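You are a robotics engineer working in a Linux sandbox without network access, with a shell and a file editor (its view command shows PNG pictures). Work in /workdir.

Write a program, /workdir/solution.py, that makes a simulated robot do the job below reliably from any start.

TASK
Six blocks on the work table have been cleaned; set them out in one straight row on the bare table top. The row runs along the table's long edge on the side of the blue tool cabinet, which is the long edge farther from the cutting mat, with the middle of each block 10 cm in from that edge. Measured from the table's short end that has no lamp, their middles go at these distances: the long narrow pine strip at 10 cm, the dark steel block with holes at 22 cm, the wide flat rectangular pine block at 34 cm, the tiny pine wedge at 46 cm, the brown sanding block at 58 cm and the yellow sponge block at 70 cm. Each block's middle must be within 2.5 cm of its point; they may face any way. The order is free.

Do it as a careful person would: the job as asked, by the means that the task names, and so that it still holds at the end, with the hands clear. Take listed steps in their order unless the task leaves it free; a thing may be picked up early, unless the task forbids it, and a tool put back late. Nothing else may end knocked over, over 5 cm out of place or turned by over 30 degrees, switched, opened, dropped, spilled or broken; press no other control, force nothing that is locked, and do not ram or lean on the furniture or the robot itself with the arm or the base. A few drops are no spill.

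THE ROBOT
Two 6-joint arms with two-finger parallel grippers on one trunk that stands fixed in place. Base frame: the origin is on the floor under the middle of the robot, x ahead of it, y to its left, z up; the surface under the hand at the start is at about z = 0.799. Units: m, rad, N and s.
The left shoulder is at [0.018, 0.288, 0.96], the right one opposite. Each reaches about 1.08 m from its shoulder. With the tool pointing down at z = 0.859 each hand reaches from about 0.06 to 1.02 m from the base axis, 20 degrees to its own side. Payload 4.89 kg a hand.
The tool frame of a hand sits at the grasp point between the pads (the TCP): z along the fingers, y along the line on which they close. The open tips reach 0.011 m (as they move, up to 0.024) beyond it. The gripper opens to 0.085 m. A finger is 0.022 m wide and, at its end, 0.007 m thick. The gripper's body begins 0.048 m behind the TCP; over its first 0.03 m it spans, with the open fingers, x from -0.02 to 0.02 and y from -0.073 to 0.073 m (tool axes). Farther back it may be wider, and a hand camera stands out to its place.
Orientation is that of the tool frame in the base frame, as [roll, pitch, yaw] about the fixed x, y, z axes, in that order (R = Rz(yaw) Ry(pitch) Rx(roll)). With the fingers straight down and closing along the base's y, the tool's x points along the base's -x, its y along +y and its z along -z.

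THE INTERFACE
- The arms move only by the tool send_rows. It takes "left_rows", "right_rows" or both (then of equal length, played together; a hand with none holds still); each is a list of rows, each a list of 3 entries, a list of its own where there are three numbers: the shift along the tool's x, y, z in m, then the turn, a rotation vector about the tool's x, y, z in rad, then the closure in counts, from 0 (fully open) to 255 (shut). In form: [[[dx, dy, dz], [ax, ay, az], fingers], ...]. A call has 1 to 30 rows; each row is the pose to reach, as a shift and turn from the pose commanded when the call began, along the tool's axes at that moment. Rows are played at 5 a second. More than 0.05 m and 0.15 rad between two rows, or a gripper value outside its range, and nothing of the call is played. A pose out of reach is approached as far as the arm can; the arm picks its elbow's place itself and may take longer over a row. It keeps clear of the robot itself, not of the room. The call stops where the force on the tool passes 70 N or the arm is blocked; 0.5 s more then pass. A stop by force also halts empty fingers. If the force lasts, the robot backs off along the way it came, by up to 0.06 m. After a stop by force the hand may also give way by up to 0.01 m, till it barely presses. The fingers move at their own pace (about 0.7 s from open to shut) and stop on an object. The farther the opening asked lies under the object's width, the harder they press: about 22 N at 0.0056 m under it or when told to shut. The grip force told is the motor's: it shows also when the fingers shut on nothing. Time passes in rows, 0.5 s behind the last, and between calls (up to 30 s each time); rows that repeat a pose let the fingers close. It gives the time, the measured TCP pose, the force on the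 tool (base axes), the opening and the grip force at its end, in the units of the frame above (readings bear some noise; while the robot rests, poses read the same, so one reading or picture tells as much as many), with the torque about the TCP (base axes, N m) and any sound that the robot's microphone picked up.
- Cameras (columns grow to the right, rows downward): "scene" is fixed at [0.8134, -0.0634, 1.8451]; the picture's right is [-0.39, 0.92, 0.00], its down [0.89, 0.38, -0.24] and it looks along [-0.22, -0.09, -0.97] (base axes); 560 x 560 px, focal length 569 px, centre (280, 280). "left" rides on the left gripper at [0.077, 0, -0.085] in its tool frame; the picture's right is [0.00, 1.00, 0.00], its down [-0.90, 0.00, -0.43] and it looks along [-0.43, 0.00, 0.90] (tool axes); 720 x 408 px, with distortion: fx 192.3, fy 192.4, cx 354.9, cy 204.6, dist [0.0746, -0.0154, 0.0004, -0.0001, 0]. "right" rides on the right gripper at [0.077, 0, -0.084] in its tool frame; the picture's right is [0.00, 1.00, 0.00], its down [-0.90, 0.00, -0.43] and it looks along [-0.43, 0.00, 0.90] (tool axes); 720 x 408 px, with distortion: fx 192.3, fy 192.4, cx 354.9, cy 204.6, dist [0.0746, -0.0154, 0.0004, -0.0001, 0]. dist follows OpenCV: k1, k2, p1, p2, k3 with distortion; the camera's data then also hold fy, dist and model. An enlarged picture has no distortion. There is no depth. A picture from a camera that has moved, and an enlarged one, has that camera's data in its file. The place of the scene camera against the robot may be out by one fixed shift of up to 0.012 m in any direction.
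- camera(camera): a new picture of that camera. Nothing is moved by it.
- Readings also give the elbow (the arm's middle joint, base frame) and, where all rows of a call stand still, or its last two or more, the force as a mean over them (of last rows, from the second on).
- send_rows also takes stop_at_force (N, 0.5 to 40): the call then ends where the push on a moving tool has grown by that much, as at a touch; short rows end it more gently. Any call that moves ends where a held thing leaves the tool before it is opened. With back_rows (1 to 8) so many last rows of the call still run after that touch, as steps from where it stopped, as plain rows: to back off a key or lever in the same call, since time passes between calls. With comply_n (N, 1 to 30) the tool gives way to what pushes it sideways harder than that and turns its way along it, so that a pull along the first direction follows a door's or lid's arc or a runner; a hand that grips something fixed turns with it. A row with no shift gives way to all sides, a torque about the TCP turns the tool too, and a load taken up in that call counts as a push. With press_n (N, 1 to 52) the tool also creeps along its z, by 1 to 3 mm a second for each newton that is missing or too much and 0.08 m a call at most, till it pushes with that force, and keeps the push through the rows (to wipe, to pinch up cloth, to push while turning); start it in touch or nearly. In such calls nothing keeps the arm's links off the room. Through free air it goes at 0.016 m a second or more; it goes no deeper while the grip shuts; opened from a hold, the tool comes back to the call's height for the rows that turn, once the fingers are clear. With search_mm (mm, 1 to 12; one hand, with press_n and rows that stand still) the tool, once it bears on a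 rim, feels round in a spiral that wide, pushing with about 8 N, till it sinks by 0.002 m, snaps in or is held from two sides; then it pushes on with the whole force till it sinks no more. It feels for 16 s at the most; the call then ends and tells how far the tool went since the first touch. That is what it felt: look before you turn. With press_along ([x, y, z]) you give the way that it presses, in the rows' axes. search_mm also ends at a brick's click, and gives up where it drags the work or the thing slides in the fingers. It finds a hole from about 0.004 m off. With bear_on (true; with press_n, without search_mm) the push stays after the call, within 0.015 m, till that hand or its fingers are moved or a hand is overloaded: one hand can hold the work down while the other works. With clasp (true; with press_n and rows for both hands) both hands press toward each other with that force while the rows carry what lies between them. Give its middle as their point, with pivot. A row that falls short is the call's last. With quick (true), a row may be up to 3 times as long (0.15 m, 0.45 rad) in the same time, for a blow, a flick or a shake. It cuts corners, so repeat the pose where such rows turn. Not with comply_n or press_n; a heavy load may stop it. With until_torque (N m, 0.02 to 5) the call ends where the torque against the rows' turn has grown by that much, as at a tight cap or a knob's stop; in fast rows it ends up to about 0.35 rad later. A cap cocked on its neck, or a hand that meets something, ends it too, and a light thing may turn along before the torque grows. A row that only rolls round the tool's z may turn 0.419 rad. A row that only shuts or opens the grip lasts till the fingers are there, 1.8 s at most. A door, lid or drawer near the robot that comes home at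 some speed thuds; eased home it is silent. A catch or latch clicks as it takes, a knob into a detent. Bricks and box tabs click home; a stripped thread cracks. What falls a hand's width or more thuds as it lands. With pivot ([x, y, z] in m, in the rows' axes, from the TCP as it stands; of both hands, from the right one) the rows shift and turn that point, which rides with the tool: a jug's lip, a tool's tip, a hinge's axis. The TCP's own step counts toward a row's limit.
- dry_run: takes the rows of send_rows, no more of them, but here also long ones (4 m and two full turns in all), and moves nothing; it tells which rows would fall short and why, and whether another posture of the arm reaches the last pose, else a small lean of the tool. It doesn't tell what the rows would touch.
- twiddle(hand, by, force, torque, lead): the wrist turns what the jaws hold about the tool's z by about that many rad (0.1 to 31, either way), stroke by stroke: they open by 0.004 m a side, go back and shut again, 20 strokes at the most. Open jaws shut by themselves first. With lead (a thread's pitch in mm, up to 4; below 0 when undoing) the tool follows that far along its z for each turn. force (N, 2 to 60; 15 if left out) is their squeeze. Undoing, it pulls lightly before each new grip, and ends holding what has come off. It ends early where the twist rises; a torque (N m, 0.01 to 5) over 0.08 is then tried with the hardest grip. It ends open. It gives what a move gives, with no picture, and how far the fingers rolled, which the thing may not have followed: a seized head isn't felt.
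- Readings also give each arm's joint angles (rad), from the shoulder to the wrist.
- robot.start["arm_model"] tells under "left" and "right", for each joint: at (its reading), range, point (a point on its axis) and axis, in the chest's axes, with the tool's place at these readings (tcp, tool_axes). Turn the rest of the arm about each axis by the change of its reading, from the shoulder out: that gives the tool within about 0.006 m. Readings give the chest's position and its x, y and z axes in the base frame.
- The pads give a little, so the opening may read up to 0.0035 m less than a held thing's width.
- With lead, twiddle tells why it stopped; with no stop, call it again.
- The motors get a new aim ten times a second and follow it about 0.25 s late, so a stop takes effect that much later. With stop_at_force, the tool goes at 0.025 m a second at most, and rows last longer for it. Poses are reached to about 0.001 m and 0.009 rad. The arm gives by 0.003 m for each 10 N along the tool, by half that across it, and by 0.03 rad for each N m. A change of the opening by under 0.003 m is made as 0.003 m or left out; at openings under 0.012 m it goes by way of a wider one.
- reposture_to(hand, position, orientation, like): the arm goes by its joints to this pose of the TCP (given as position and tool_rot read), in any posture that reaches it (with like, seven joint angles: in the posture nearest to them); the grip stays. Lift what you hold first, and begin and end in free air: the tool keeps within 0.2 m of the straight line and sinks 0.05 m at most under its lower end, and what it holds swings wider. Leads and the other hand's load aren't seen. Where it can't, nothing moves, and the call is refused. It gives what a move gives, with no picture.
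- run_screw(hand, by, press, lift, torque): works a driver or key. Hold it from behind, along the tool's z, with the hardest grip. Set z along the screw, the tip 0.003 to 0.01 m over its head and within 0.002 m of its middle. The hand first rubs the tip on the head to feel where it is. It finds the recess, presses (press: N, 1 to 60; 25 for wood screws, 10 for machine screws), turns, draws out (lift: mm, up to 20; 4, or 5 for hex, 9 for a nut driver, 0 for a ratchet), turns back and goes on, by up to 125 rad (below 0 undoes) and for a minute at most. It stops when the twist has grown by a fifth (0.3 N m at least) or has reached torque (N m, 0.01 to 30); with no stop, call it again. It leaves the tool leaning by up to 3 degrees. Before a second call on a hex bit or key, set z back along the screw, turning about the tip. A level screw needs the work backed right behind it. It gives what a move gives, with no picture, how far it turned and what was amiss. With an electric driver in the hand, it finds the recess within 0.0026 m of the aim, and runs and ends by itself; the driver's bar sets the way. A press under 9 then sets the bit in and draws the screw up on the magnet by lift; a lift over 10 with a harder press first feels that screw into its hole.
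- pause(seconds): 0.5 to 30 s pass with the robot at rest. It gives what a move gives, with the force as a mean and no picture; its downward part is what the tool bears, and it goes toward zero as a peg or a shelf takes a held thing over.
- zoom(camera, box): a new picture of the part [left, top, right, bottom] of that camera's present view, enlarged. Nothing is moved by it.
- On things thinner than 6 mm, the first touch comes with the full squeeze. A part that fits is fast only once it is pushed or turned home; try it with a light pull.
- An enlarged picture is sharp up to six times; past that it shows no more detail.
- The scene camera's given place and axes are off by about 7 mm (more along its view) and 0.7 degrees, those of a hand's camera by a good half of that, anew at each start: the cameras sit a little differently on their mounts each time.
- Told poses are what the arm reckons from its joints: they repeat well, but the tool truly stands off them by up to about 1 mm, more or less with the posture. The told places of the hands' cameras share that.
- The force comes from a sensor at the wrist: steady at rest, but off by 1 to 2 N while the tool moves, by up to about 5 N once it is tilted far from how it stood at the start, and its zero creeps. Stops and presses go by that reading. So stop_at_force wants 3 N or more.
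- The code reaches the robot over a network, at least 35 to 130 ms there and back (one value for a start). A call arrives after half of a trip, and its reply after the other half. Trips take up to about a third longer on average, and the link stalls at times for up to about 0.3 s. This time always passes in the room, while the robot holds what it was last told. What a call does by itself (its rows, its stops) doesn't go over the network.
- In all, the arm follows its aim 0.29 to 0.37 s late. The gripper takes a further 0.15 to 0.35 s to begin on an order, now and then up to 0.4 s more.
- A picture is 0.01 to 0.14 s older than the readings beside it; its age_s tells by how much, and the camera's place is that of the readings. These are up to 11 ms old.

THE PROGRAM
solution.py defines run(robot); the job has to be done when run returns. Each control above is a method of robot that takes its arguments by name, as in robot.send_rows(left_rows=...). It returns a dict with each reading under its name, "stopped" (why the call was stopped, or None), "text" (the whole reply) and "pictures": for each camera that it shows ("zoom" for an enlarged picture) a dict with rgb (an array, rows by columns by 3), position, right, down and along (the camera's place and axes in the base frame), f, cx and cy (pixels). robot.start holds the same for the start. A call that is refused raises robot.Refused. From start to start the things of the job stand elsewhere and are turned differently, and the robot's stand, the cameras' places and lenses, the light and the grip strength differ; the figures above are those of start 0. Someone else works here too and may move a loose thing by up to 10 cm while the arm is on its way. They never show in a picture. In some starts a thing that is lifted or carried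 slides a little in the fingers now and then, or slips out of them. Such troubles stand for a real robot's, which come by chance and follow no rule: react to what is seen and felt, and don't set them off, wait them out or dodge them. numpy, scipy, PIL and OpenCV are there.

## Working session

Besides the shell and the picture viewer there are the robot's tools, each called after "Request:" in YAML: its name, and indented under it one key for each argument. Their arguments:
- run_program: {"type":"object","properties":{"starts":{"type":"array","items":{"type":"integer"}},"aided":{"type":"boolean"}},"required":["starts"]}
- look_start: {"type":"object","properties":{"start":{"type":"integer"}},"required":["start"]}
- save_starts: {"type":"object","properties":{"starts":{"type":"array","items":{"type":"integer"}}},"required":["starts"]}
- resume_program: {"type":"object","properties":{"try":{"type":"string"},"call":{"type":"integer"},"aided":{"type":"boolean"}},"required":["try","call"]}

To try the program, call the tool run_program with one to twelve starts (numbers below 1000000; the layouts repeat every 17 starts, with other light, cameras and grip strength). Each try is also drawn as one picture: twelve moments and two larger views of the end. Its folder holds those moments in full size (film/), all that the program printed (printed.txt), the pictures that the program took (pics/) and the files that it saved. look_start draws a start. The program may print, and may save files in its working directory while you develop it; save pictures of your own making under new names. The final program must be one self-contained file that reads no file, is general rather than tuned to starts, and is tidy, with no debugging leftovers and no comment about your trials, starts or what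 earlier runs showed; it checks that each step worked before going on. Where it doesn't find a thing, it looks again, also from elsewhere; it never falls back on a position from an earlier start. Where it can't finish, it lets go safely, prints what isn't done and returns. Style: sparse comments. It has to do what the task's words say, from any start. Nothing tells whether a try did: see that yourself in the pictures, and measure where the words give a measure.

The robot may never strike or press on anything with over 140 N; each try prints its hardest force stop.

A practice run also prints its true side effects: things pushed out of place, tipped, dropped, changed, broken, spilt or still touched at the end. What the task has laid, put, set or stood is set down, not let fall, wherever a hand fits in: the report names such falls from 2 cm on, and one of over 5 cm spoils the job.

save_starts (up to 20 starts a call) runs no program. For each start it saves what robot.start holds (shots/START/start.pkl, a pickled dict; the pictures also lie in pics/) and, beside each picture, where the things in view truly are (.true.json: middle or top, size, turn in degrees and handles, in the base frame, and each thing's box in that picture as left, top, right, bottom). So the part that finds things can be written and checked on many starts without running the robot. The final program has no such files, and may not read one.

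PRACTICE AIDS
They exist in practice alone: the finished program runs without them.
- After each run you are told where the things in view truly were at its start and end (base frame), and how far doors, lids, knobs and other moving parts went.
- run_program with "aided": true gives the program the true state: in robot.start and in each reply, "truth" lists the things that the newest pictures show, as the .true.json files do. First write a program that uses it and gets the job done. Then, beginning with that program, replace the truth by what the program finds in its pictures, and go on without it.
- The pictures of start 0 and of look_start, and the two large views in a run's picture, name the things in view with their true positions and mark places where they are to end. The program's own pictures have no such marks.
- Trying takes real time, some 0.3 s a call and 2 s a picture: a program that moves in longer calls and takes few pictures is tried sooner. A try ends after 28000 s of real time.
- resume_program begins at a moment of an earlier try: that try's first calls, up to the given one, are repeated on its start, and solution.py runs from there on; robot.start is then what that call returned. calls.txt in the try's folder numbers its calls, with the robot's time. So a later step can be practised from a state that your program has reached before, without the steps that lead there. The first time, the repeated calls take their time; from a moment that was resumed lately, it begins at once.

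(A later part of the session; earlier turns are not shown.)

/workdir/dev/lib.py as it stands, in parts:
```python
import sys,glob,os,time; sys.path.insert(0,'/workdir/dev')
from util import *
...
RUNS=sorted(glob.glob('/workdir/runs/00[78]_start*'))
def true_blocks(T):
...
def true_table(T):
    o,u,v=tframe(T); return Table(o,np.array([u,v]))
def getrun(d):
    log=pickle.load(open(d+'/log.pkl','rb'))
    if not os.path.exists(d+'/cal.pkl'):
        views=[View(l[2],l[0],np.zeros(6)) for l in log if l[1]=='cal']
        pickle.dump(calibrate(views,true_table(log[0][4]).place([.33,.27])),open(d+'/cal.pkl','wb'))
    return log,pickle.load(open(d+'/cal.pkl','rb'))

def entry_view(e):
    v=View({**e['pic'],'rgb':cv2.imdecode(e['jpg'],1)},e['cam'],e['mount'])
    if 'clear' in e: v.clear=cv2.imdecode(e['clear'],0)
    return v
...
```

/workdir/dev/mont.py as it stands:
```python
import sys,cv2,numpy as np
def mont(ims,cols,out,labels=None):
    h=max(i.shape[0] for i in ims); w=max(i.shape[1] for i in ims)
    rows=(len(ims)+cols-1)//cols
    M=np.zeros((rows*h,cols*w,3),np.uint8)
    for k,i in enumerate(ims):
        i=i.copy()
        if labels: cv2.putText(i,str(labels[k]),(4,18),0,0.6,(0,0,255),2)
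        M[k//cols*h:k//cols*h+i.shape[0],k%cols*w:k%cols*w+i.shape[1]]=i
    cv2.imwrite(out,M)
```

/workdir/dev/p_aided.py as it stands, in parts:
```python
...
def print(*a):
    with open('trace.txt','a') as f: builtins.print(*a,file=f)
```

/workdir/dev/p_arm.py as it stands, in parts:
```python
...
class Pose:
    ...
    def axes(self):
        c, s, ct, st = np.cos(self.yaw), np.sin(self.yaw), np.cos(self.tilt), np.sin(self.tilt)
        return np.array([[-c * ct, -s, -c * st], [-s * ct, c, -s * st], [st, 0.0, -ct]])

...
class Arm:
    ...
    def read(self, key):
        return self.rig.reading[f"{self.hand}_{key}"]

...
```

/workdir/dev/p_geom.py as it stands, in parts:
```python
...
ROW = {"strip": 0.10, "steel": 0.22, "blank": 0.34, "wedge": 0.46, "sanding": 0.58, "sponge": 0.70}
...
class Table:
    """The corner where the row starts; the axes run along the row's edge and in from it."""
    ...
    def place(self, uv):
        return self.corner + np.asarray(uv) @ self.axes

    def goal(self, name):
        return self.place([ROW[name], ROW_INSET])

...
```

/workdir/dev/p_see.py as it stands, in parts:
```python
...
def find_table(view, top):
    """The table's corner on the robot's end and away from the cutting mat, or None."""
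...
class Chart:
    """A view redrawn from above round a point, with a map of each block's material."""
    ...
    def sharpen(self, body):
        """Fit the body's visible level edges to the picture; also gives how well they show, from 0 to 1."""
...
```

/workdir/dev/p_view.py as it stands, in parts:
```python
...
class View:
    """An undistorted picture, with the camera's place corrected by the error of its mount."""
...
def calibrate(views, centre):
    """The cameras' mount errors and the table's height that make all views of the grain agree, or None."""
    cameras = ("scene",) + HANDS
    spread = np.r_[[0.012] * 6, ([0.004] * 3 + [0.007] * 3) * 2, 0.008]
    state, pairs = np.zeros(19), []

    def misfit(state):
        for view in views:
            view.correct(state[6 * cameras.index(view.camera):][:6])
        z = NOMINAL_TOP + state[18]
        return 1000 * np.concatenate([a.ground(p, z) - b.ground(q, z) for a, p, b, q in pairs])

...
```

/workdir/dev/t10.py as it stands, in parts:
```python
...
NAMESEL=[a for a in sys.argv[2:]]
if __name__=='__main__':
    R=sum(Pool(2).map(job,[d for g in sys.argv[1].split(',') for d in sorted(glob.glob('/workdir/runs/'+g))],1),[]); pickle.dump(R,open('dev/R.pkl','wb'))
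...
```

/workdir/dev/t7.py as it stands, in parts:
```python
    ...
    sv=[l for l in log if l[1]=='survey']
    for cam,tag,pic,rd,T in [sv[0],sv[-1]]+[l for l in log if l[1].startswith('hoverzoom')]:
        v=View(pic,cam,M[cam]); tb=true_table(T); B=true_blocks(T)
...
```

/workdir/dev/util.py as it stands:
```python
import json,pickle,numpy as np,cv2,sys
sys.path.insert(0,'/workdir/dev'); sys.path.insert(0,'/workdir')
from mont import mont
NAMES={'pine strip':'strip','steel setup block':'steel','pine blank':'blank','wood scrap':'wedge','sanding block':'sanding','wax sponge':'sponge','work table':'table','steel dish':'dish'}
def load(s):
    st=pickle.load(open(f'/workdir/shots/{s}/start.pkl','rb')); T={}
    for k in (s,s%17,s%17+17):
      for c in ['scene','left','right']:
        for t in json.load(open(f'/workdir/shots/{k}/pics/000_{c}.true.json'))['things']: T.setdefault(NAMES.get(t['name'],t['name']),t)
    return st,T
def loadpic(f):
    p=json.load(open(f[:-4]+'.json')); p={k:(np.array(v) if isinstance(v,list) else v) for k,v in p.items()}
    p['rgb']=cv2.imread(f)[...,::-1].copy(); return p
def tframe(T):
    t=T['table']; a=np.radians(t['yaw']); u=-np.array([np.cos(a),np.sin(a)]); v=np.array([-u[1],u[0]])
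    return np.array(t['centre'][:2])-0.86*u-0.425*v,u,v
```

Request:
run_program:
  starts: [24,32,33,34,35,36]
  aided: true

```text
start 24: the program ran to its end; ended at 129 s after 73 calls; force stops 0; side effects: scrap was dropped, not set down; picture: runs/011_start24/film.png
truly, at the start (base frame, m): pine strip middle [0.692, 0.148, 0.808], turned 135.0 degrees; work table middle [1.206, -0.208, 0.4], turned 135.0 degrees; steel setup block middle [0.867, 0.211, 0.824], turned 135.0 degrees; pine blank middle [0.82, -0.161, 0.808], turned 135.0 degrees; wood scrap middle [0.807, -0.004, 0.808], turned 53.0 degrees; sanding block middle [0.945, -0.139, 0.814], turned 135.0 degrees; wax sponge middle [0.983, -0.291, 0.813]
truly, at the end (base frame, m): pine strip middle [0.692, 0.148, 0.808], turned 135.0 degrees; work table middle [1.206, -0.208, 0.4], turned 135.0 degrees; steel setup block middle [0.547, -0.006, 0.824], turned -135.0 degrees; pine blank middle [0.82, -0.161, 0.808], turned 135.0 degrees; wood scrap middle [0.868, 0.04, 0.808], turned -163.0 degrees; sanding block middle [0.945, -0.139, 0.814], turned 135.0 degrees; wax sponge middle [0.983, -0.291, 0.813]; steel dish middle [1.025, 0.148, 0.807], turned 135.0 degrees; wood screw middle [1.12, -0.209, 0.807], turned 128.0 degrees; screw case catch middle [1.141, -0.188, 0.817], turned to -0.0 degrees (shut 0.0, open 80.0); wood screw middle [1.13, -0.218, 0.807], turned 135.0 degrees; wood screw middle [1.139, -0.228, 0.807], turned 142.0 degrees; screw case lid middle [1.144, -0.237, 0.82], turned to -0.0 degrees (shut 0.0, open 115.0); clear screw case middle [1.145, -0.237, 0.809], turned 135.0 degrees
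truly, parts that move: screw case lid turns from 0 (shut) to 115 (open) degrees: -0 at the start, -0 to -0 on the way, -0 at the end; screw case catch turns from 0 (shut) to 80 (open) degrees: -0 at the start, -0 to -0 on the way, -0 at the end
Stopped: row 1 steps farther than a row can; nothing moved
Not in place: strip, steel, blank, wedge, sanding, sponge

start 32: the program ran to its end; ended at 364 s after 214 calls; force stops 0; side effects: none; picture: runs/011_start32/film.png
truly, at the start (base frame, m): pine strip middle [0.694, 0.136, 0.808], turned 135.0 degrees; work table middle [1.135, -0.208, 0.4], turned 135.0 degrees; steel setup block middle [0.762, 0.143, 0.824], turned 135.0 degrees; pine blank middle [0.633, -0.104, 0.808], turned 135.0 degrees; wood scrap middle [0.863, 0.088, 0.808], turned -93.0 degrees; sanding block middle [0.783, -0.207, 0.814], turned 135.0 degrees; wax sponge middle [0.902, -0.151, 0.813]; wood screw middle [0.953, 0.15, 0.805], turned 30.0 degrees; steel dish middle [0.955, 0.148, 0.807], turned 135.0 degrees
truly, at the end (base frame, m): pine strip middle [0.367, 0.103, 0.808], turned -135.0 degrees; work table middle [1.135, -0.208, 0.4], turned 135.0 degrees; steel setup block middle [0.452, 0.015, 0.824], turned -135.0 degrees; pine blank middle [0.536, -0.07, 0.808], turned -135.0 degrees; wood scrap middle [0.62, -0.155, 0.808], turned -134.0 degrees; sanding block middle [0.705, -0.241, 0.814], turned -136.0 degrees; wax sponge middle [0.794, -0.322, 0.813]
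truly, parts that move: screw case catch turns from 0 (shut) to 80 (open) degrees: -0 at the start, -0 to -0 on the way, -0 at the end; screw case lid turns from 0 (shut) to 115 (open) degrees: -0 at the start, -0 to -0 on the way, -0 at the end
All six blocks are in place.

start 33: the program ran to its end; ended at 345 s after 203 calls; force stops 0; side effects: none; picture: runs/011_start33/film.png
truly, at the start (base frame, m): pine strip middle [0.572, 0.119, 0.808], turned 135.0 degrees; work table middle [1.17, -0.244, 0.4], turned 135.0 degrees; steel setup block middle [0.786, -0.033, 0.824], turned 135.0 degrees; pine blank middle [0.619, -0.151, 0.808], turned 135.0 degrees; wood scrap middle [0.851, 0.106, 0.808], turned -39.0 degrees; sanding block middle [0.868, -0.238, 0.814], turned 135.0 degrees; wax sponge middle [0.957, -0.291, 0.813]
truly, at the end (base frame, m): pine strip middle [0.405, 0.063, 0.808], turned -136.0 degrees; work table middle [1.17, -0.244, 0.4], turned 135.0 degrees; steel setup block middle [0.49, -0.022, 0.824], turned -135.0 degrees; pine blank middle [0.576, -0.107, 0.808], turned -135.0 degrees; wood scrap middle [0.66, -0.191, 0.808], turned 43.0 degrees; sanding block middle [0.747, -0.274, 0.814], turned -135.0 degrees; wax sponge middle [1.021, -0.085, 0.816]
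truly, parts that move: screw case lid turns from 0 (shut) to 115 (open) degrees: -0 at the start, -0 to -0 on the way, -0 at the end; screw case catch turns from 0 (shut) to 80 (open) degrees: -0 at the start, -0 to -0 on the way, -0 at the end
Not in place: sponge

start 34: the program ran to its end; ended at 425 s after 255 calls; force stops 0; side effects: none; picture: runs/011_start34/film.png
truly, at the start (base frame, m): pine strip middle [0.491, 0.039, 0.808], turned 135.0 degrees; work table middle [1.135, -0.279, 0.4], turned 135.0 degrees; steel setup block middle [0.694, -0.003, 0.824], turned 135.0 degrees; pine blank middle [0.819, -0.007, 0.808], turned 135.0 degrees; wood scrap middle [0.708, 0.085, 0.808], turned 133.0 degrees; sanding block middle [0.775, -0.156, 0.814], turned 135.0 degrees; wax sponge middle [0.952, -0.349, 0.813]; steel dish middle [0.955, 0.078, 0.807], turned 135.0 degrees
truly, at the end (base frame, m): pine strip middle [0.374, 0.025, 0.808], turned -135.0 degrees; work table middle [1.135, -0.279, 0.4], turned 135.0 degrees; steel setup block middle [0.459, -0.059, 0.824], turned -135.0 degrees; pine blank middle [0.544, -0.143, 0.808], turned -135.0 degrees; wood scrap middle [0.63, -0.228, 0.808], turned -137.0 degrees; sanding block middle [0.716, -0.312, 0.814], turned -135.0 degrees; wax sponge middle [0.801, -0.394, 0.813]
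truly, parts that move: screw case lid turns from 0 (shut) to 115 (open) degrees: -0 at the start, -0 to -0 on the way, -0 at the end
All six blocks are in place.

start 35: the program ran to its end; ended at 468 s after 269 calls; force stops 0; side effects: none; picture: runs/011_start35/film.png
truly, at the start (base frame, m): pine strip middle [0.552, 0.218, 0.808], turned 135.0 degrees; work table middle [1.17, -0.244, 0.4], turned 135.0 degrees; steel setup block middle [0.805, 0.185, 0.824], turned 135.0 degrees; pine blank middle [0.705, 0.086, 0.808], turned 135.0 degrees; wood scrap middle [0.658, 0.162, 0.808], turned 92.0 degrees; sanding block middle [0.794, -0.142, 0.814], turned 135.0 degrees; wax sponge middle [0.929, -0.139, 0.813]
truly, at the end (base frame, m): pine strip middle [0.404, 0.064, 0.808], turned -135.0 degrees; work table middle [1.17, -0.244, 0.4], turned 135.0 degrees; steel setup block middle [0.491, -0.021, 0.824], turned -135.0 degrees; pine blank middle [0.576, -0.105, 0.808], turned -135.0 degrees; wood scrap middle [0.663, -0.187, 0.808], turned 46.0 degrees; sanding block middle [0.747, -0.273, 0.814], turned -135.0 degrees; wax sponge middle [1.019, -0.081, 0.816]; screw case catch middle [1.106, -0.224, 0.817], turned to -0.0 degrees (shut 0.0, open 80.0); wood screw middle [1.085, -0.244, 0.807], turned 128.0 degrees; wood screw middle [0.975, 0.101, 0.805], turned -132.0 degrees; wood screw middle [1.094, -0.254, 0.807], turned 135.0 degrees; steel dish middle [0.99, 0.113, 0.807], turned 135.0 degrees; wood screw middle [0.988, 0.115, 0.805], turned 30.0 degrees; wood screw middle [1.104, -0.263, 0.807], turned 142.0 degrees; wood screw middle [1.006, 0.125, 0.805], turned 50.0 degrees; screw case lid middle [1.109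, -0.272, 0.82], turned to -0.0 degrees (shut 0.0, open 115.0)
truly, parts that move: screw case catch turns from 0 (shut) to 80 (open) degrees: -0 at the start, -0 to -0 on the way, -0 at the end; screw case lid turns from 0 (shut) to 115 (open) degrees: -0 at the start, -0 to -0 on the way, -0 at the end
Stopped: row 1 steps farther than a row can; nothing moved
Not in place: sponge

start 36: the program ran to its end; ended at 386 s after 226 calls; force stops 0; side effects: bracket was pushed out of place; picture: runs/011_start36/film.png
truly, at the start (base frame, m): pine strip middle [0.744, 0.219, 0.808], turned 90.0 degrees; work table middle [0.655, -0.45, 0.4], turned 90.0 degrees; steel setup block middle [0.814, 0.158, 0.824], turned 90.0 degrees; pine blank middle [0.617, 0.223, 0.808], turned 90.0 degrees; wood scrap middle [0.614, 0.074, 0.808], turned 164.0 degrees; sanding block middle [0.438, -0.02, 0.814], turned 90.0 degrees; wax sponge middle [0.442, -0.229, 0.813]; screw case catch middle [0.624, -0.39, 0.817], turned to -0.0 degrees (shut 0.0, open 80.0); wood screw middle [0.595, -0.39, 0.807], turned 83.0 degrees; wood screw middle [0.594, -0.403, 0.807], turned 90.0 degrees; screw case lid middle [0.591, -0.426, 0.82], turned to -0.0 degrees (shut 0.0, open 115.0); wood screw middle [0.595, -0.417, 0.807], turned 97.0 degrees; clear screw case middle [0.592, -0.427, 0.809], turned 90.0 degrees; steel dish middle [0.78, -0.07, 0.807], turned 90.0 degrees; countersink bit middle [0.728, -0.458, 0.805], turned -68.0 degrees
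truly, at the end (base frame, m): pine strip middle [0.331, 0.309, 0.808], turned -180.0 degrees; work table middle [0.655, -0.45, 0.4], turned 90.0 degrees; steel setup block middle [0.331, 0.19, 0.824], turned 180.0 degrees; pine blank middle [0.33, 0.069, 0.808], turned 0.0 degrees; wood scrap middle [0.6, 0.068, 0.802], turned -113.0 degrees; sanding block middle [0.33, -0.171, 0.814], turned 0.0 degrees; wax sponge middle [0.334, -0.29, 0.813]; paste wax tin lid middle [0.33, -0.65, 0.83], turned 90.0 degrees; paste wax tin middle [0.33, -0.65, 0.816], turned 90.0 degrees; slotted pine stand middle [0.547, -0.635, 0.843], turned 90.0 degrees; screw case lid middle [0.591, -0.426, 0.82], turned to -0.0 degrees (shut 0.0, open 115.0); clear screw case middle [0.592, -0.427, 0.809], turned 90.0 degrees; wood screw middle [0.595, -0.417, 0.807], turned 97.0 degrees; wood screw middle [0.595, -0.39, 0.807], turned 83.0 degrees; screw case catch middle [0.624, -0.39, 0.817], turned to -0.0 degrees (shut 0.0, open 80.0); hilt button middle [0.37, -0.815, 0.839], slid to -0.0 (shut 0.0, open 0.002)
truly, parts that move: screw case catch turns from 0 (shut) to 80 (open) degrees: -0 at the start, -0 to -0 on the way, -0 at the end; screw case lid turns from 0 (shut) to 115 (open) degrees: -0 at the start, -0 to -0 on the way, -0 at the end; hilt button slides from 0 (shut) to 2 (open) mm: -0 at the start, -0 to -0 on the way, -0 at the end
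All six blocks are in place.
```

```bash
cd /workdir; for s in 24 32 33 34 35 36; do grep -E "goalerr" runs/011_start$s/trace.txt; done; tail -12 runs/011_start24/trace.txt | cut -c1-150; tail -4 runs/011_start24/calls.txt | cut -c1-300; echo; tail -8 runs/011_start35/trace.txt | cut -c1-150; tail -4 runs/011_start35/calls.txt | cut -c1-300; echo; grep -E "wedge|mess|STOP" runs/011_start36/trace.txt | cut -c1-140
```

```text
  58.3 goalerr [[3.3, 2.3], [3.3, 2.0], [2.7, 2.2], [2.7, 2.5]]
  59.6 goalerr [[-1.2, -2.2], [-1.2, -3.5], [-0.7, -0.8], [-0.7, -1.7]]
  60.4 goalerr [[-0.2, 1.2], [-0.2, 0.4], [2.3, 1.1], [2.3, 1.2]]
  57.6 goalerr [[4.5, 1.0], [4.5, 2.0], [6.3, 2.0], [6.3, 2.7]]
  58.7 goalerr [[3.2, 0.6], [3.2, 1.5], [2.0, 1.0], [2.0, 1.7]]
  55.8 goalerr [[1.0, -0.4], [1.0, -0.6], [0.9, 0.5], [0.9, -0.4]]
  81.9   holds True 0.0252 43.7 dz 0.0343
  85.7   holds True 0.0252 43.3 dz 0.0352
  88.7   STOP stopped in row 12 (left hand): the force on the tool changed by as muc
  88.7   lowered True dz 0.0003
 106.7 survey 10
 106.7   id 11 sponge scene [0.754 0.205] q 0.80 (array([0.754, 0.204]), 164, 0.027) err [-4.4  1.8] 0.2s
 106.7   id 12 steel scene [0.22 0.1 ] q 0.85 (array([0.25 , 0.102]), 45, 0.051) err [2.5 0.4] 0.9s
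 106.7   id 13 sanding scene [0.623 0.288] q 0.87 (array([0.623, 0.288]), 135, 0.03) err [-0.1  1.9] 0.3s
 106.7   id 14 blank scene [0.551 0.184] q 0.88 (array([0.551, 0.184]), 135, 0.019) err [0.9 0.9] 0.3s
 106.7   id 15 strip scene [0.244 0.312] q 0.90 (array([0.244, 0.312]), 135, 0.019) err [ 1.4 -0.4] 0.5s
 106.7   id 16 wedge scene [0.431 0.286] q 0.69 (array([0.431, 0.286]), 52, 0.019) err [0.6 1.1] 1.1s
 128.9 end 139s real
69 125.4 s send_rows
70 126.5 s send_rows
71 127.9 s send_rows
72 128.9 s send_rows

 428.2   id 104 wedge scene [0.487 0.493] q 0.42 (array([0.436, 0.553]), 173, 0.019) err [299.8 333.9] 0.7s
 440.7   id 105 wedge left [0.432 0.554] q 0.00 None None 0.7s
 443.0   id 106 wedge left [0.487 0.493] q 0.45 (array([0.437, 0.574]), -2, 0.019) err [315.4 347.9] 0.7s
 445.4   id 107 wedge left [0.437 0.574] q 0.29 (array([0.442, 0.715]), 341, 0.019) err [418.4 444.2] 0.6s
 454.0   id 108 wedge right [0.457 0.1  ] q 0.72 (array([0.458, 0.1  ]), 40, 0.019) err [-4.4 -3. ] 0.5s
 465.9   id 109 sponge right [0.636 0.429] q 0.81 (array([0.635, 0.427]), 65, 0.027) err [-4.4 -1.8] 0.2s
 465.9 transfer sponge right cost 4.8 w 0.046 o 0.070 yaw -2.01->-2.35 tilt 0.75 to [0.7 0.1] clutter [[0.49, 0.55], [0.82, 0.36]]
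 467.6 end 535s real
265 461.9 s send_rows
266 465.9 s send_rows
267 465.9 s zoom
268 467.6 s send_rows

  59.2   id 7 wedge scene [0.332 0.382] q 0.80 (array([0.336, 0.382]), 165, 0.019) err [-1.7 -0.9] 0.6s
  59.2 mess mode 0
  86.5   STOP stopped in row 12 (left hand): the force on the tool changed by as muc
 104.5   id 15 wedge scene [0.336 0.382] q 0.81 (array([0.336, 0.382]), 165, 0.019) err [-1.7 -0.9] 0.5s
 139.0   id 22 wedge scene [0.336 0.382] q 0.61 (array([0.339, 0.376]), 223, 0.019) err [5.7 2. ] 0.7s
 160.7   STOP stopped in row 8 (right hand): the force on the tool changed by as muc
 161.9   STOP stopped in row 3 (right hand): the force on the tool changed by as muc
 166.4 mess done
 169.8   id 30 wedge scene [1.034 0.461] q 0.71 (array([1.038, 0.462]), 130, 0.019) err [  90.7 -697.7] 0.7s
 193.7   STOP stopped in row 8 (right hand): the force on the tool changed by as muc
 204.5   id 38 wedge scene [1.038 0.462] q 0.69 (array([1.038, 0.462]), 131, 0.019) err [  90.7 -697.5] 0.5s
 231.1   STOP stopped in row 8 (left hand): the force on the tool changed by as much
 240.5   id 46 wedge scene [1.038 0.462] q 0.70 (array([1.038, 0.459]), 132, 0.019) err [  88.5 -697.2] 0.5s
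 247.3   id 47 wedge right [1.038 0.459] q 0.50 (array([1.036, 0.469]), 163, 0.019) err [  98.2 -695.5] 0.5s
 247.3 transfer wedge right cost 0.9 w 0.019 o 0.043 yaw -0.30->-0.00 tilt 0.00 to [0.46 0.1 ] clutter [[0.48, 0.55], [0.57, 0.77], [0.84, 0
 278.1   id 54 wedge scene [0.46 0.1 ] q 0.66 (array([0.461, 0.104]), 181, 0.019) err [-266.  -120.4] 0.5s
 304.2   STOP stopped in row 8 (left hand): the force on the tool changed by as much
 315.4   id 62 wedge scene [0.46 0.1 ] q 0.67 (array([0.461, 0.104]), 180, 0.019) err [-266.  -120.4] 0.5s
 341.6   STOP stopped in row 8 (right hand): the force on the tool changed by as muc
 350.2   id 70 wedge scene [0.46 0.1 ] q 0.70 (array([0.461, 0.104]), 180, 0.019) err [-266.  -120.4] 0.5s
 374.9   STOP stopped in row 8 (left hand): the force on the tool changed by as much
 382.6   id 78 wedge scene [0.461 0.104] q 0.70 (array([0.461, 0.104]), 180, 0.019) err [-266.  -120.4] 0.5s
```

View /workdir/runs/011_start36/film.png

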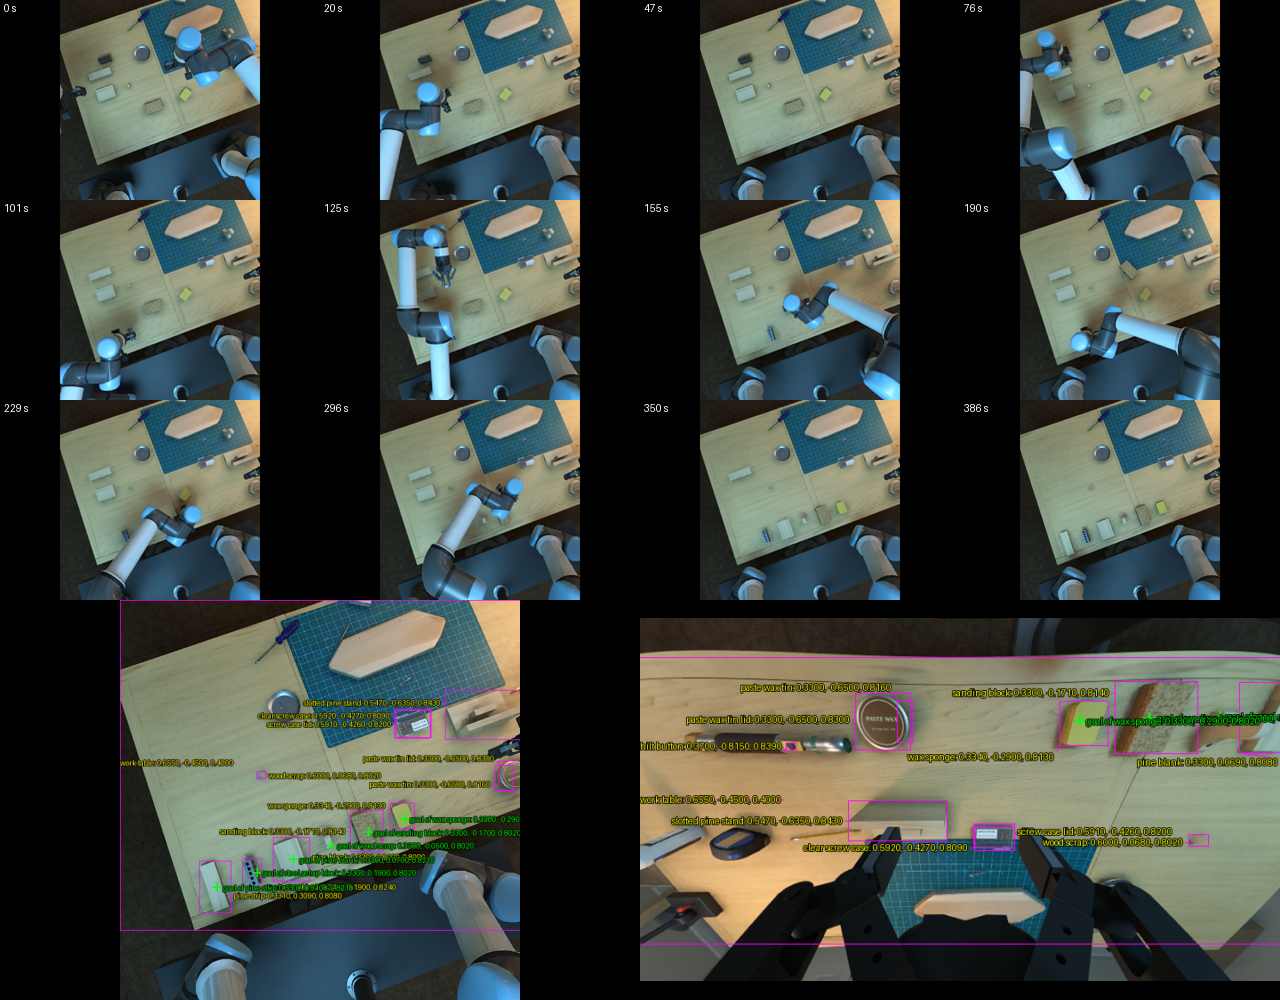

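```bash
cd /workdir; grep -E "  id " runs/011_start34/trace.txt | grep -E "left|right" | cut -c1-130|head; grep -E "table|edges" runs/011_start34/trace.txt; grep -E "sponge|mess" runs/011_start33/trace.txt | cut -c1-150 | tail -6;  grep -E "wedge" runs/011_start35/trace.txt | cut -c1-130 | tail -32 | head -12; ls runs/011_start34/pics | head -30 | tr '\n' ' '
```

```text
  70.5   id 9 steel left [0.348 0.306] q 0.87 (array([0.348, 0.306]), 135, 0.051) err [ 0.8 -1.1] 0.6s
 198.5   id 36 steel right [0.249 0.099] q 0.87 (array([0.249, 0.099]), 45, 0.051) err [ 0.8 -0.5] 0.5s
 228.8   id 44 strip right [0.176 0.193] q 0.85 (array([0.172, 0.192]), 135, 0.019) err [-1.2  0.4] 0.6s
 261.9   id 52 sanding right [0.51  0.255] q 0.89 (array([0.509, 0.253]), 135, 0.03) err [-4.   1.4] 0.2s
 299.1   id 60 sanding right [0.573 0.135] q 0.90 (array([0.574, 0.131]), 34, 0.03) err [-2.2 -1. ] 0.3s
 329.3   id 68 wedge right [0.276 0.36 ] q 0.73 (array([0.275, 0.36 ]), 141, 0.019) err [-0.7 -0.6] 0.6s
 361.9   id 76 blank right [0.438 0.39 ] q 0.86 (array([0.436, 0.391]), 135, 0.019) err [-1.8  0.7] 0.4s
 394.9   id 84 sponge right [0.641 0.432] q 0.68 (array([0.64 , 0.431]), 70, 0.027) err [-3.2 -2.8] 0.2s
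   5.6 table [0.219 0.034] -45.32 top 0.799
  46.4 table [0.2303 0.0259] -44.91 top 0.8015
  57.6 edges [0.2322 0.0253] -44.93 True
 221.2   id 39 sponge scene [0.642 0.428] q 0.85 (array([0.642, 0.428]), 66, 0.027) err [-0.2 -3.4] 0.2s
 254.0   id 47 sponge scene [0.642 0.428] q 0.85 (array([0.642, 0.428]), 67, 0.027) err [-0.2 -3.2] 0.2s
 285.4   id 55 sponge scene [0.642 0.428] q 0.85 (array([0.642, 0.429]), 67, 0.027) err [-0.2 -3. ] 0.2s
 322.6   id 63 sponge scene [0.642 0.429] q 0.85 (array([0.642, 0.428]), 68, 0.027) err [-0.4 -3.4] 0.2s
 333.4   id 69 sponge right [0.642 0.428] q 0.65 (array([0.642, 0.436]), 67, 0.027) err [4.6 2.3] 0.2s
 340.9   id 71 sponge scene [0.642 0.436] q 0.85 (array([0.642, 0.428]), 67, 0.027) err [-0.2 -3.2] 0.2s
 278.0   id 56 wedge right [0.455 0.1  ] q 0.75 (array([0.458, 0.099]), 37, 0.019) err [-5.9 -3.6] 0.5s
 313.9   id 64 wedge scene [0.458 0.099] q 0.00 None None 0.7s
 313.9   id 65 wedge scene [0.432 0.554] q 0.43 (array([0.435, 0.55 ]), 175, 0.019) err [296.8 331.7] 0.5s
 313.9   id 66 wedge scene [0.837 0.349] q 0.00 None None 0.7s
 313.9   id 67 wedge scene [0.853 0.344] q 0.00 None None 0.7s
 313.9   id 68 wedge scene [0.867 0.336] q 0.00 None None 0.7s
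 313.9   id 69 wedge scene [0.833 0.333] q 0.00 None None 0.7s
 313.9   id 70 wedge scene [0.247 0.099] q 0.30 (array([0.27 , 0.029]), 105, 0.019) err [-187.7   80. ] 0.7s
 326.6   id 71 wedge left [0.432 0.554] q 0.28 (array([0.441, 0.715]), 240, 0.019) err [417.3 444.2] 0.7s
 329.3   id 72 wedge left [0.441 0.715] q 0.41 (array([0.481, 0.743]), 335, 0.019) err [465.4 436. ] 1.3s
 338.4   id 73 wedge right [0.247 0.099] q 0.53 (array([0.456, 0.101]), 143, 0.019) err [-5.7 -0.8] 0.7s
 341.6   id 74 wedge right [0.456 0.101] q 0.78 (array([0.458, 0.1  ]), 36, 0.019) err [-5.2 -3. ] 0.5s
000_left.json 000_left.png 000_right.json 000_right.png 000_scene.json 000_scene.png 004_scene.json 004_scene.png 005_zoom.json 005_zoom.png 007_zoom.json 007_zoom.png 010_zoom.json 010_zoom.png 012_zoom.json 012_zoom.png 015_zoom.json 015_zoom.png 019_zoom.json 019_zoom.png 021_zoom.json 021_zoom.png 024_zoom.json 024_zoom.png 026_zoom.json 026_zoom.png 029_scene.json 029_scene.png 031_zoom.json 031_zoom.png 
```

```bash
cd /workdir; python - <<'EOF'
import sys,glob,pickle; sys.path.insert(0,'/workdir/dev')
from lib import *
for d in sorted(glob.glob('/workdir/runs/01[01]*')):
    L=pickle.load(open(d+'/log.pkl','rb')); e=L[0]; tb=true_table(e['truth']); est=Table(*e['table']); v=entry_view(e)
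    print(d[-11:],'top %.1f'%(1000*(e['top']-.799)),[np.round(1000*(est.goal(n)-tb.goal(n))@tb.axes.T,1).tolist() for n in ('strip','sponge')],'cam uv',np.round((v.position[:2]-tb.corner)@tb.axes.T,2), e['truth']['table']['centre'],e['truth']['table']['size'])
EOF
python - <<'EOF'
import sys; sys.path.insert(0,'/workdir/dev')
from util import *
import glob
fs=sorted(glob.glob('/workdir/runs/011_start34/pics/03[13]_zoom.png'))
L=pickle.load(open('/workdir/runs/011_start35/log.pkl','rb'))
ims=[cv2.imread(f) for f in fs]+[cv2.imdecode(L[k]['jpg'],1)[...,::-1][140:420,140:420].repeat(2,0).repeat(2,1) for k in (64,)]
mont(ims,2,'/workdir/dev/a.png')
EOF
```

```text
010_start20 top -1.0 [[0.5, -2.1], [0.5, -1.2]] cam uv [0.32 0.33] [1.135, -0.279, 0.4] [1.72, 0.85, 0.799]
010_start21 top 1.6 [[1.4, 1.1], [1.4, 1.6]] cam uv [0.47 0.21] [1.135, -0.208, 0.4] [1.72, 0.85, 0.799]
010_start22 top 0.6 [[0.7, -0.3], [0.7, -1.1]] cam uv [0.48 0.25] [1.135, -0.138, 0.4] [1.72, 0.85, 0.799]
010_start23 top 0.4 [[1.5, 0.2], [1.5, -0.1]] cam uv [0.44 0.25] [1.1, -0.173, 0.4] [1.72, 0.85, 0.799]
010_start24 top 2.9 [[5.2, 2.9], [5.2, 4.5]] cam uv [0.66 0.33] [1.206, -0.208, 0.4] [1.72, 0.85, 0.799]
010_start25 top 0.2 [[1.0, -0.4], [1.0, -0.2]] cam uv [0.46 0.26] [1.135, -0.208, 0.4] [1.72, 0.85, 0.799]
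010_start26 top 1.0 [[2.5, 0.5], [2.5, 1.8]] cam uv [ 0.42 -0.06] [1.206, -0.208, 0.4] [1.72, 0.85, 0.799]
010_start27 top 1.3 [[1.7, -0.2], [1.7, 1.4]] cam uv [0.55 0.41] [1.135, -0.208, 0.4] [1.72, 0.85, 0.799]
010_start28 top 1.2 [[0.6, 1.1], [0.6, 2.3]] cam uv [0.57 0.4 ] [1.17, -0.244, 0.4] [1.72, 0.85, 0.799]
010_start29 top 3.1 [[2.9, 2.3], [2.9, 3.2]] cam uv [0.45 0.32] [1.17, -0.244, 0.4] [1.72, 0.85, 0.799]
010_start30 top -0.1 [[-0.8, -1.8], [-0.8, -1.5]] cam uv [0.32 0.15] [1.135, -0.208, 0.4] [1.72, 0.85, 0.799]
010_start31 top 0.8 [[2.1, 1.4], [2.1, 1.1]] cam uv [0.61 0.35] [1.135, -0.208, 0.4] [1.72, 0.85, 0.799]
011_start24 top 1.5 [[2.7, 2.2], [2.7, 2.5]] cam uv [0.66 0.33] [1.206, -0.208, 0.4] [1.72, 0.85, 0.799]
011_start32 top -0.6 [[-0.7, -0.8], [-0.7, -1.7]] cam uv [0.64 0.06] [1.135, -0.208, 0.4] [1.72, 0.85, 0.799]
011_start33 top 0.7 [[2.3, 1.1], [2.3, 1.2]] cam uv [0.46 0.19] [1.17, -0.244, 0.4] [1.72, 0.85, 0.799]
011_start34 top 2.5 [[6.3, 2.0], [6.3, 2.7]] cam uv [0.38 0.12] [1.135, -0.279, 0.4] [1.72, 0.85, 0.799]
011_start35 top 2.0 [[2.0, 1.0], [2.0, 1.7]] cam uv [0.51 0.35] [1.17, -0.244, 0.4] [1.72, 0.85, 0.799]
011_start36 top 0.5 [[0.9, 0.5], [0.9, -0.4]] cam uv [0.44 0.13] [0.655, -0.45, 0.4] [1.72, 0.85, 0.799]
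```

View /workdir/dev/a.png

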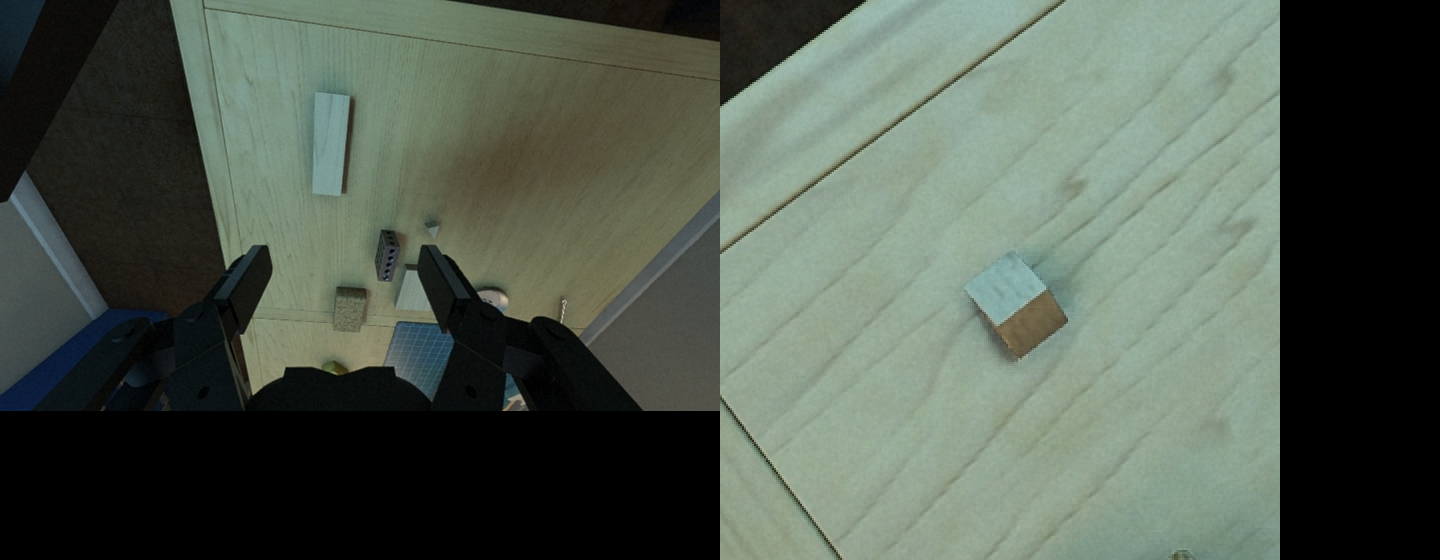

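```bash
cd /workdir; cat > dev/t15.py <<'EOF'
import sys; sys.path.insert(0,'dev')
from lib import *
from multiprocessing import Pool
cv2.setNumThreads(1)
src=open('dev/p_view.py').read()
def job(d):
    log=pickle.load(open(d+'/log.pkl','rb')); tb=true_table(log[0][4]); out=[]
    for sp in ('0.008','0.0002'):
        g=dict(globals()); exec(src.replace('* 2, 0.008]','* 2, %s]'%sp),g)
        M,top=g['calibrate']([g['View'](l[2],l[0],np.zeros(6)) for l in log if l[1]=='cal'],tb.place([.33,.27]))
        cam,tag,pic,rd,T=[l for l in log if l[1]=='survey'][0]
        t=find_table(View(pic,cam,M[cam]),top); E=[]
        for cam,tag,pic,rd,T in log:
            if tag.startswith('hoverzoom') and tag.split()[1] in('steel','strip','blank'):
                n=tag.split()[1]; B=true_blocks(T)[n]; ch=Chart(View(pic,cam,M[cam]),tb,top,B.xy,.16,.001); E.append(np.linalg.norm(ch.sharpen(B)[0].xy-B.xy))
        out+=[1000*(top-.799),1000*max(np.linalg.norm(t.goal(n)-tb.goal(n)) for n in ROW),1000*max(E)]
    return out
if __name__=='__main__':
    R=np.array(Pool(2).map(job,RUNS,1)); np.set_printoptions(precision=1,suppress=True); print(R); print(R.mean(0))
EOF
OMP_NUM_THREADS=1 python dev/t15.py
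cat > solution.py <<'EOF'
import numpy as np
def run(robot):
    s=robot.start
    print({k:v for k,v in s.items() if k.startswith('right_')})
    print(robot.dry_run(right_rows=[[[0,0,0],[0,0,0],0]])['text'])
    r=robot.send_rows(right_rows=[[[0,0,0],[0,0,0],0]]*3); print(r['text'])
EOF
```

```text
[[ 2.   4.8  1.9  0.1  1.9  0.7]
 [ 0.9  2.7  1.3  0.   1.9  1.2]
 [ 1.   3.4  1.5  0.   2.   1.4]
 [-0.4  1.9  1.7 -0.   1.7  1.8]
 [ 0.7  1.7  1.2  0.   1.7  1. ]
 [ 0.5  1.6  1.4  0.   1.9  1.3]
 [-0.2  2.1  1.4 -0.   2.3  1.4]
 [ 0.9  2.7  1.8  0.   2.2  1.7]
 [ 1.   0.2  1.7  0.1  1.4  1.5]
 [ 1.   1.5  0.6  0.1  0.7  0.8]
 [-0.2  0.8  2.1 -0.   0.6  2. ]
 [ 0.3  0.4  1.2  0.   0.5  1.2]
 [ 0.7  6.2  1.2  0.   6.8  1.1]
 [ 1.1  1.5  1.1  0.1  2.2  1.4]
 [ 0.3  1.   1.6  0.   1.6  1.5]
 [ 0.2  5.6  1.8  0.   5.7  1.8]
 [ 2.   4.   1.8  0.1  1.   2. ]
 [ 1.6  4.6  2.6  0.1  2.   0.8]]
[0.7 2.6 1.5 0.  2.1 1.4]
```

Request:
resume_program:
  try: "011_start35"
  call: 266

```text
start 35: the program ran to its end; ended at 467 s after 2 calls; force stops 0; side effects: none; picture: runs/012_start35/film.png
truly, at the start (base frame, m): pine strip middle [0.552, 0.218, 0.808], turned 135.0 degrees; work table middle [1.17, -0.244, 0.4], turned 135.0 degrees; steel setup block middle [0.805, 0.185, 0.824], turned 135.0 degrees; pine blank middle [0.705, 0.086, 0.808], turned 135.0 degrees; wood scrap middle [0.658, 0.162, 0.808], turned 92.0 degrees; sanding block middle [0.794, -0.142, 0.814], turned 135.0 degrees; wax sponge middle [0.929, -0.139, 0.813]
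truly, at the end (base frame, m): pine strip middle [0.404, 0.064, 0.808], turned -135.0 degrees; work table middle [1.17, -0.244, 0.4], turned 135.0 degrees; steel setup block middle [0.491, -0.021, 0.824], turned -135.0 degrees; pine blank middle [0.576, -0.105, 0.808], turned -135.0 degrees; wood scrap middle [0.663, -0.187, 0.808], turned 46.0 degrees; sanding block middle [0.747, -0.273, 0.814], turned -135.0 degrees; wax sponge middle [1.019, -0.081, 0.816]; screw case catch middle [1.106, -0.224, 0.817], turned to -0.0 degrees (shut 0.0, open 80.0); wood screw middle [0.975, 0.101, 0.805], turned -132.0 degrees; wood screw middle [1.094, -0.254, 0.807], turned 135.0 degrees; steel dish middle [0.99, 0.113, 0.807], turned 135.0 degrees; wood screw middle [1.104, -0.263, 0.807], turned 142.0 degrees; wood screw middle [1.006, 0.125, 0.805], turned 50.0 degrees; screw case lid middle [1.109, -0.272, 0.82], turned to -0.0 degrees (shut 0.0, open 115.0); clear screw case middle [1.11, -0.272, 0.809], turned 135.0 degrees; countersink bit middle [1.228, -0.198, 0.805], turned -23.0 degrees
truly, parts that move: screw case catch turns from 0 (shut) to 80 (open) degrees: -0 at the start, -0 to -0 on the way, -0 at the end; screw case lid turns from 0 (shut) to 115 (open) degrees: -0 at the start, -0 to -0 on the way, -0 at the end
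{'right_position': [1.0122, -0.0804, 0.9124], 'right_tool_rot': [-3.135, -0.752, -0.407], 'right_contact_force': [-0.4, -0.9, 1.4], 'right_torque': [0.08, 0.14, 0.11], 'right_opening': 0.085, 'right_grasp_force': 0.0, 'right_joint angles': [0.318, 1.333, 0.0, 0.311, 2.258, 2.035, -2.569], 'right_elbow': [0.4499, -0.2852, 1.0598]}
every row is in reach
time_s: 467.3
left_position: [0.4003, 0.5197, 1.0791]
left_tool_rot: [3.138, 0.003, -3.141]
left_contact_force: [0.1, 0.9, -0.1]
left_mean force: [-0.01, 0.87, 0.03]
left_torque: [-0.13, 0.02, 0.01]
left_opening: 0.0846
left_grasp_force: 0.1
left_joint angles: [-0.672, -0.394, 0.0, 2.047, 1.656, 1.571, -0.674]
left_elbow: [-0.0639, 0.3133, 1.3519]
right_position: [1.0122, -0.0804, 0.9122]
right_tool_rot: [-3.135, -0.752, -0.407]
right_contact_force: [-0.3, -1.2, 1.2]
right_mean force: [-0.24, -1.02, 1.34]
right_torque: [0.1, 0.13, 0.13]
right_opening: 0.085
right_grasp_force: 0.1
right_joint angles: [0.318, 1.333, 0.0, 0.311, 2.258, 2.035, -2.569]
right_elbow: [0.4499, -0.2852, 1.0598]
right joints allow a turn about the tool's z of: [5.585, -0.349]
chest position: [-0.0, 0.0002, 0.96]
chest axes: [[1.0, 0.0, 0.0], [0.0, 1.0, 0.0], [0.0, 0.0, 1.0]]
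```

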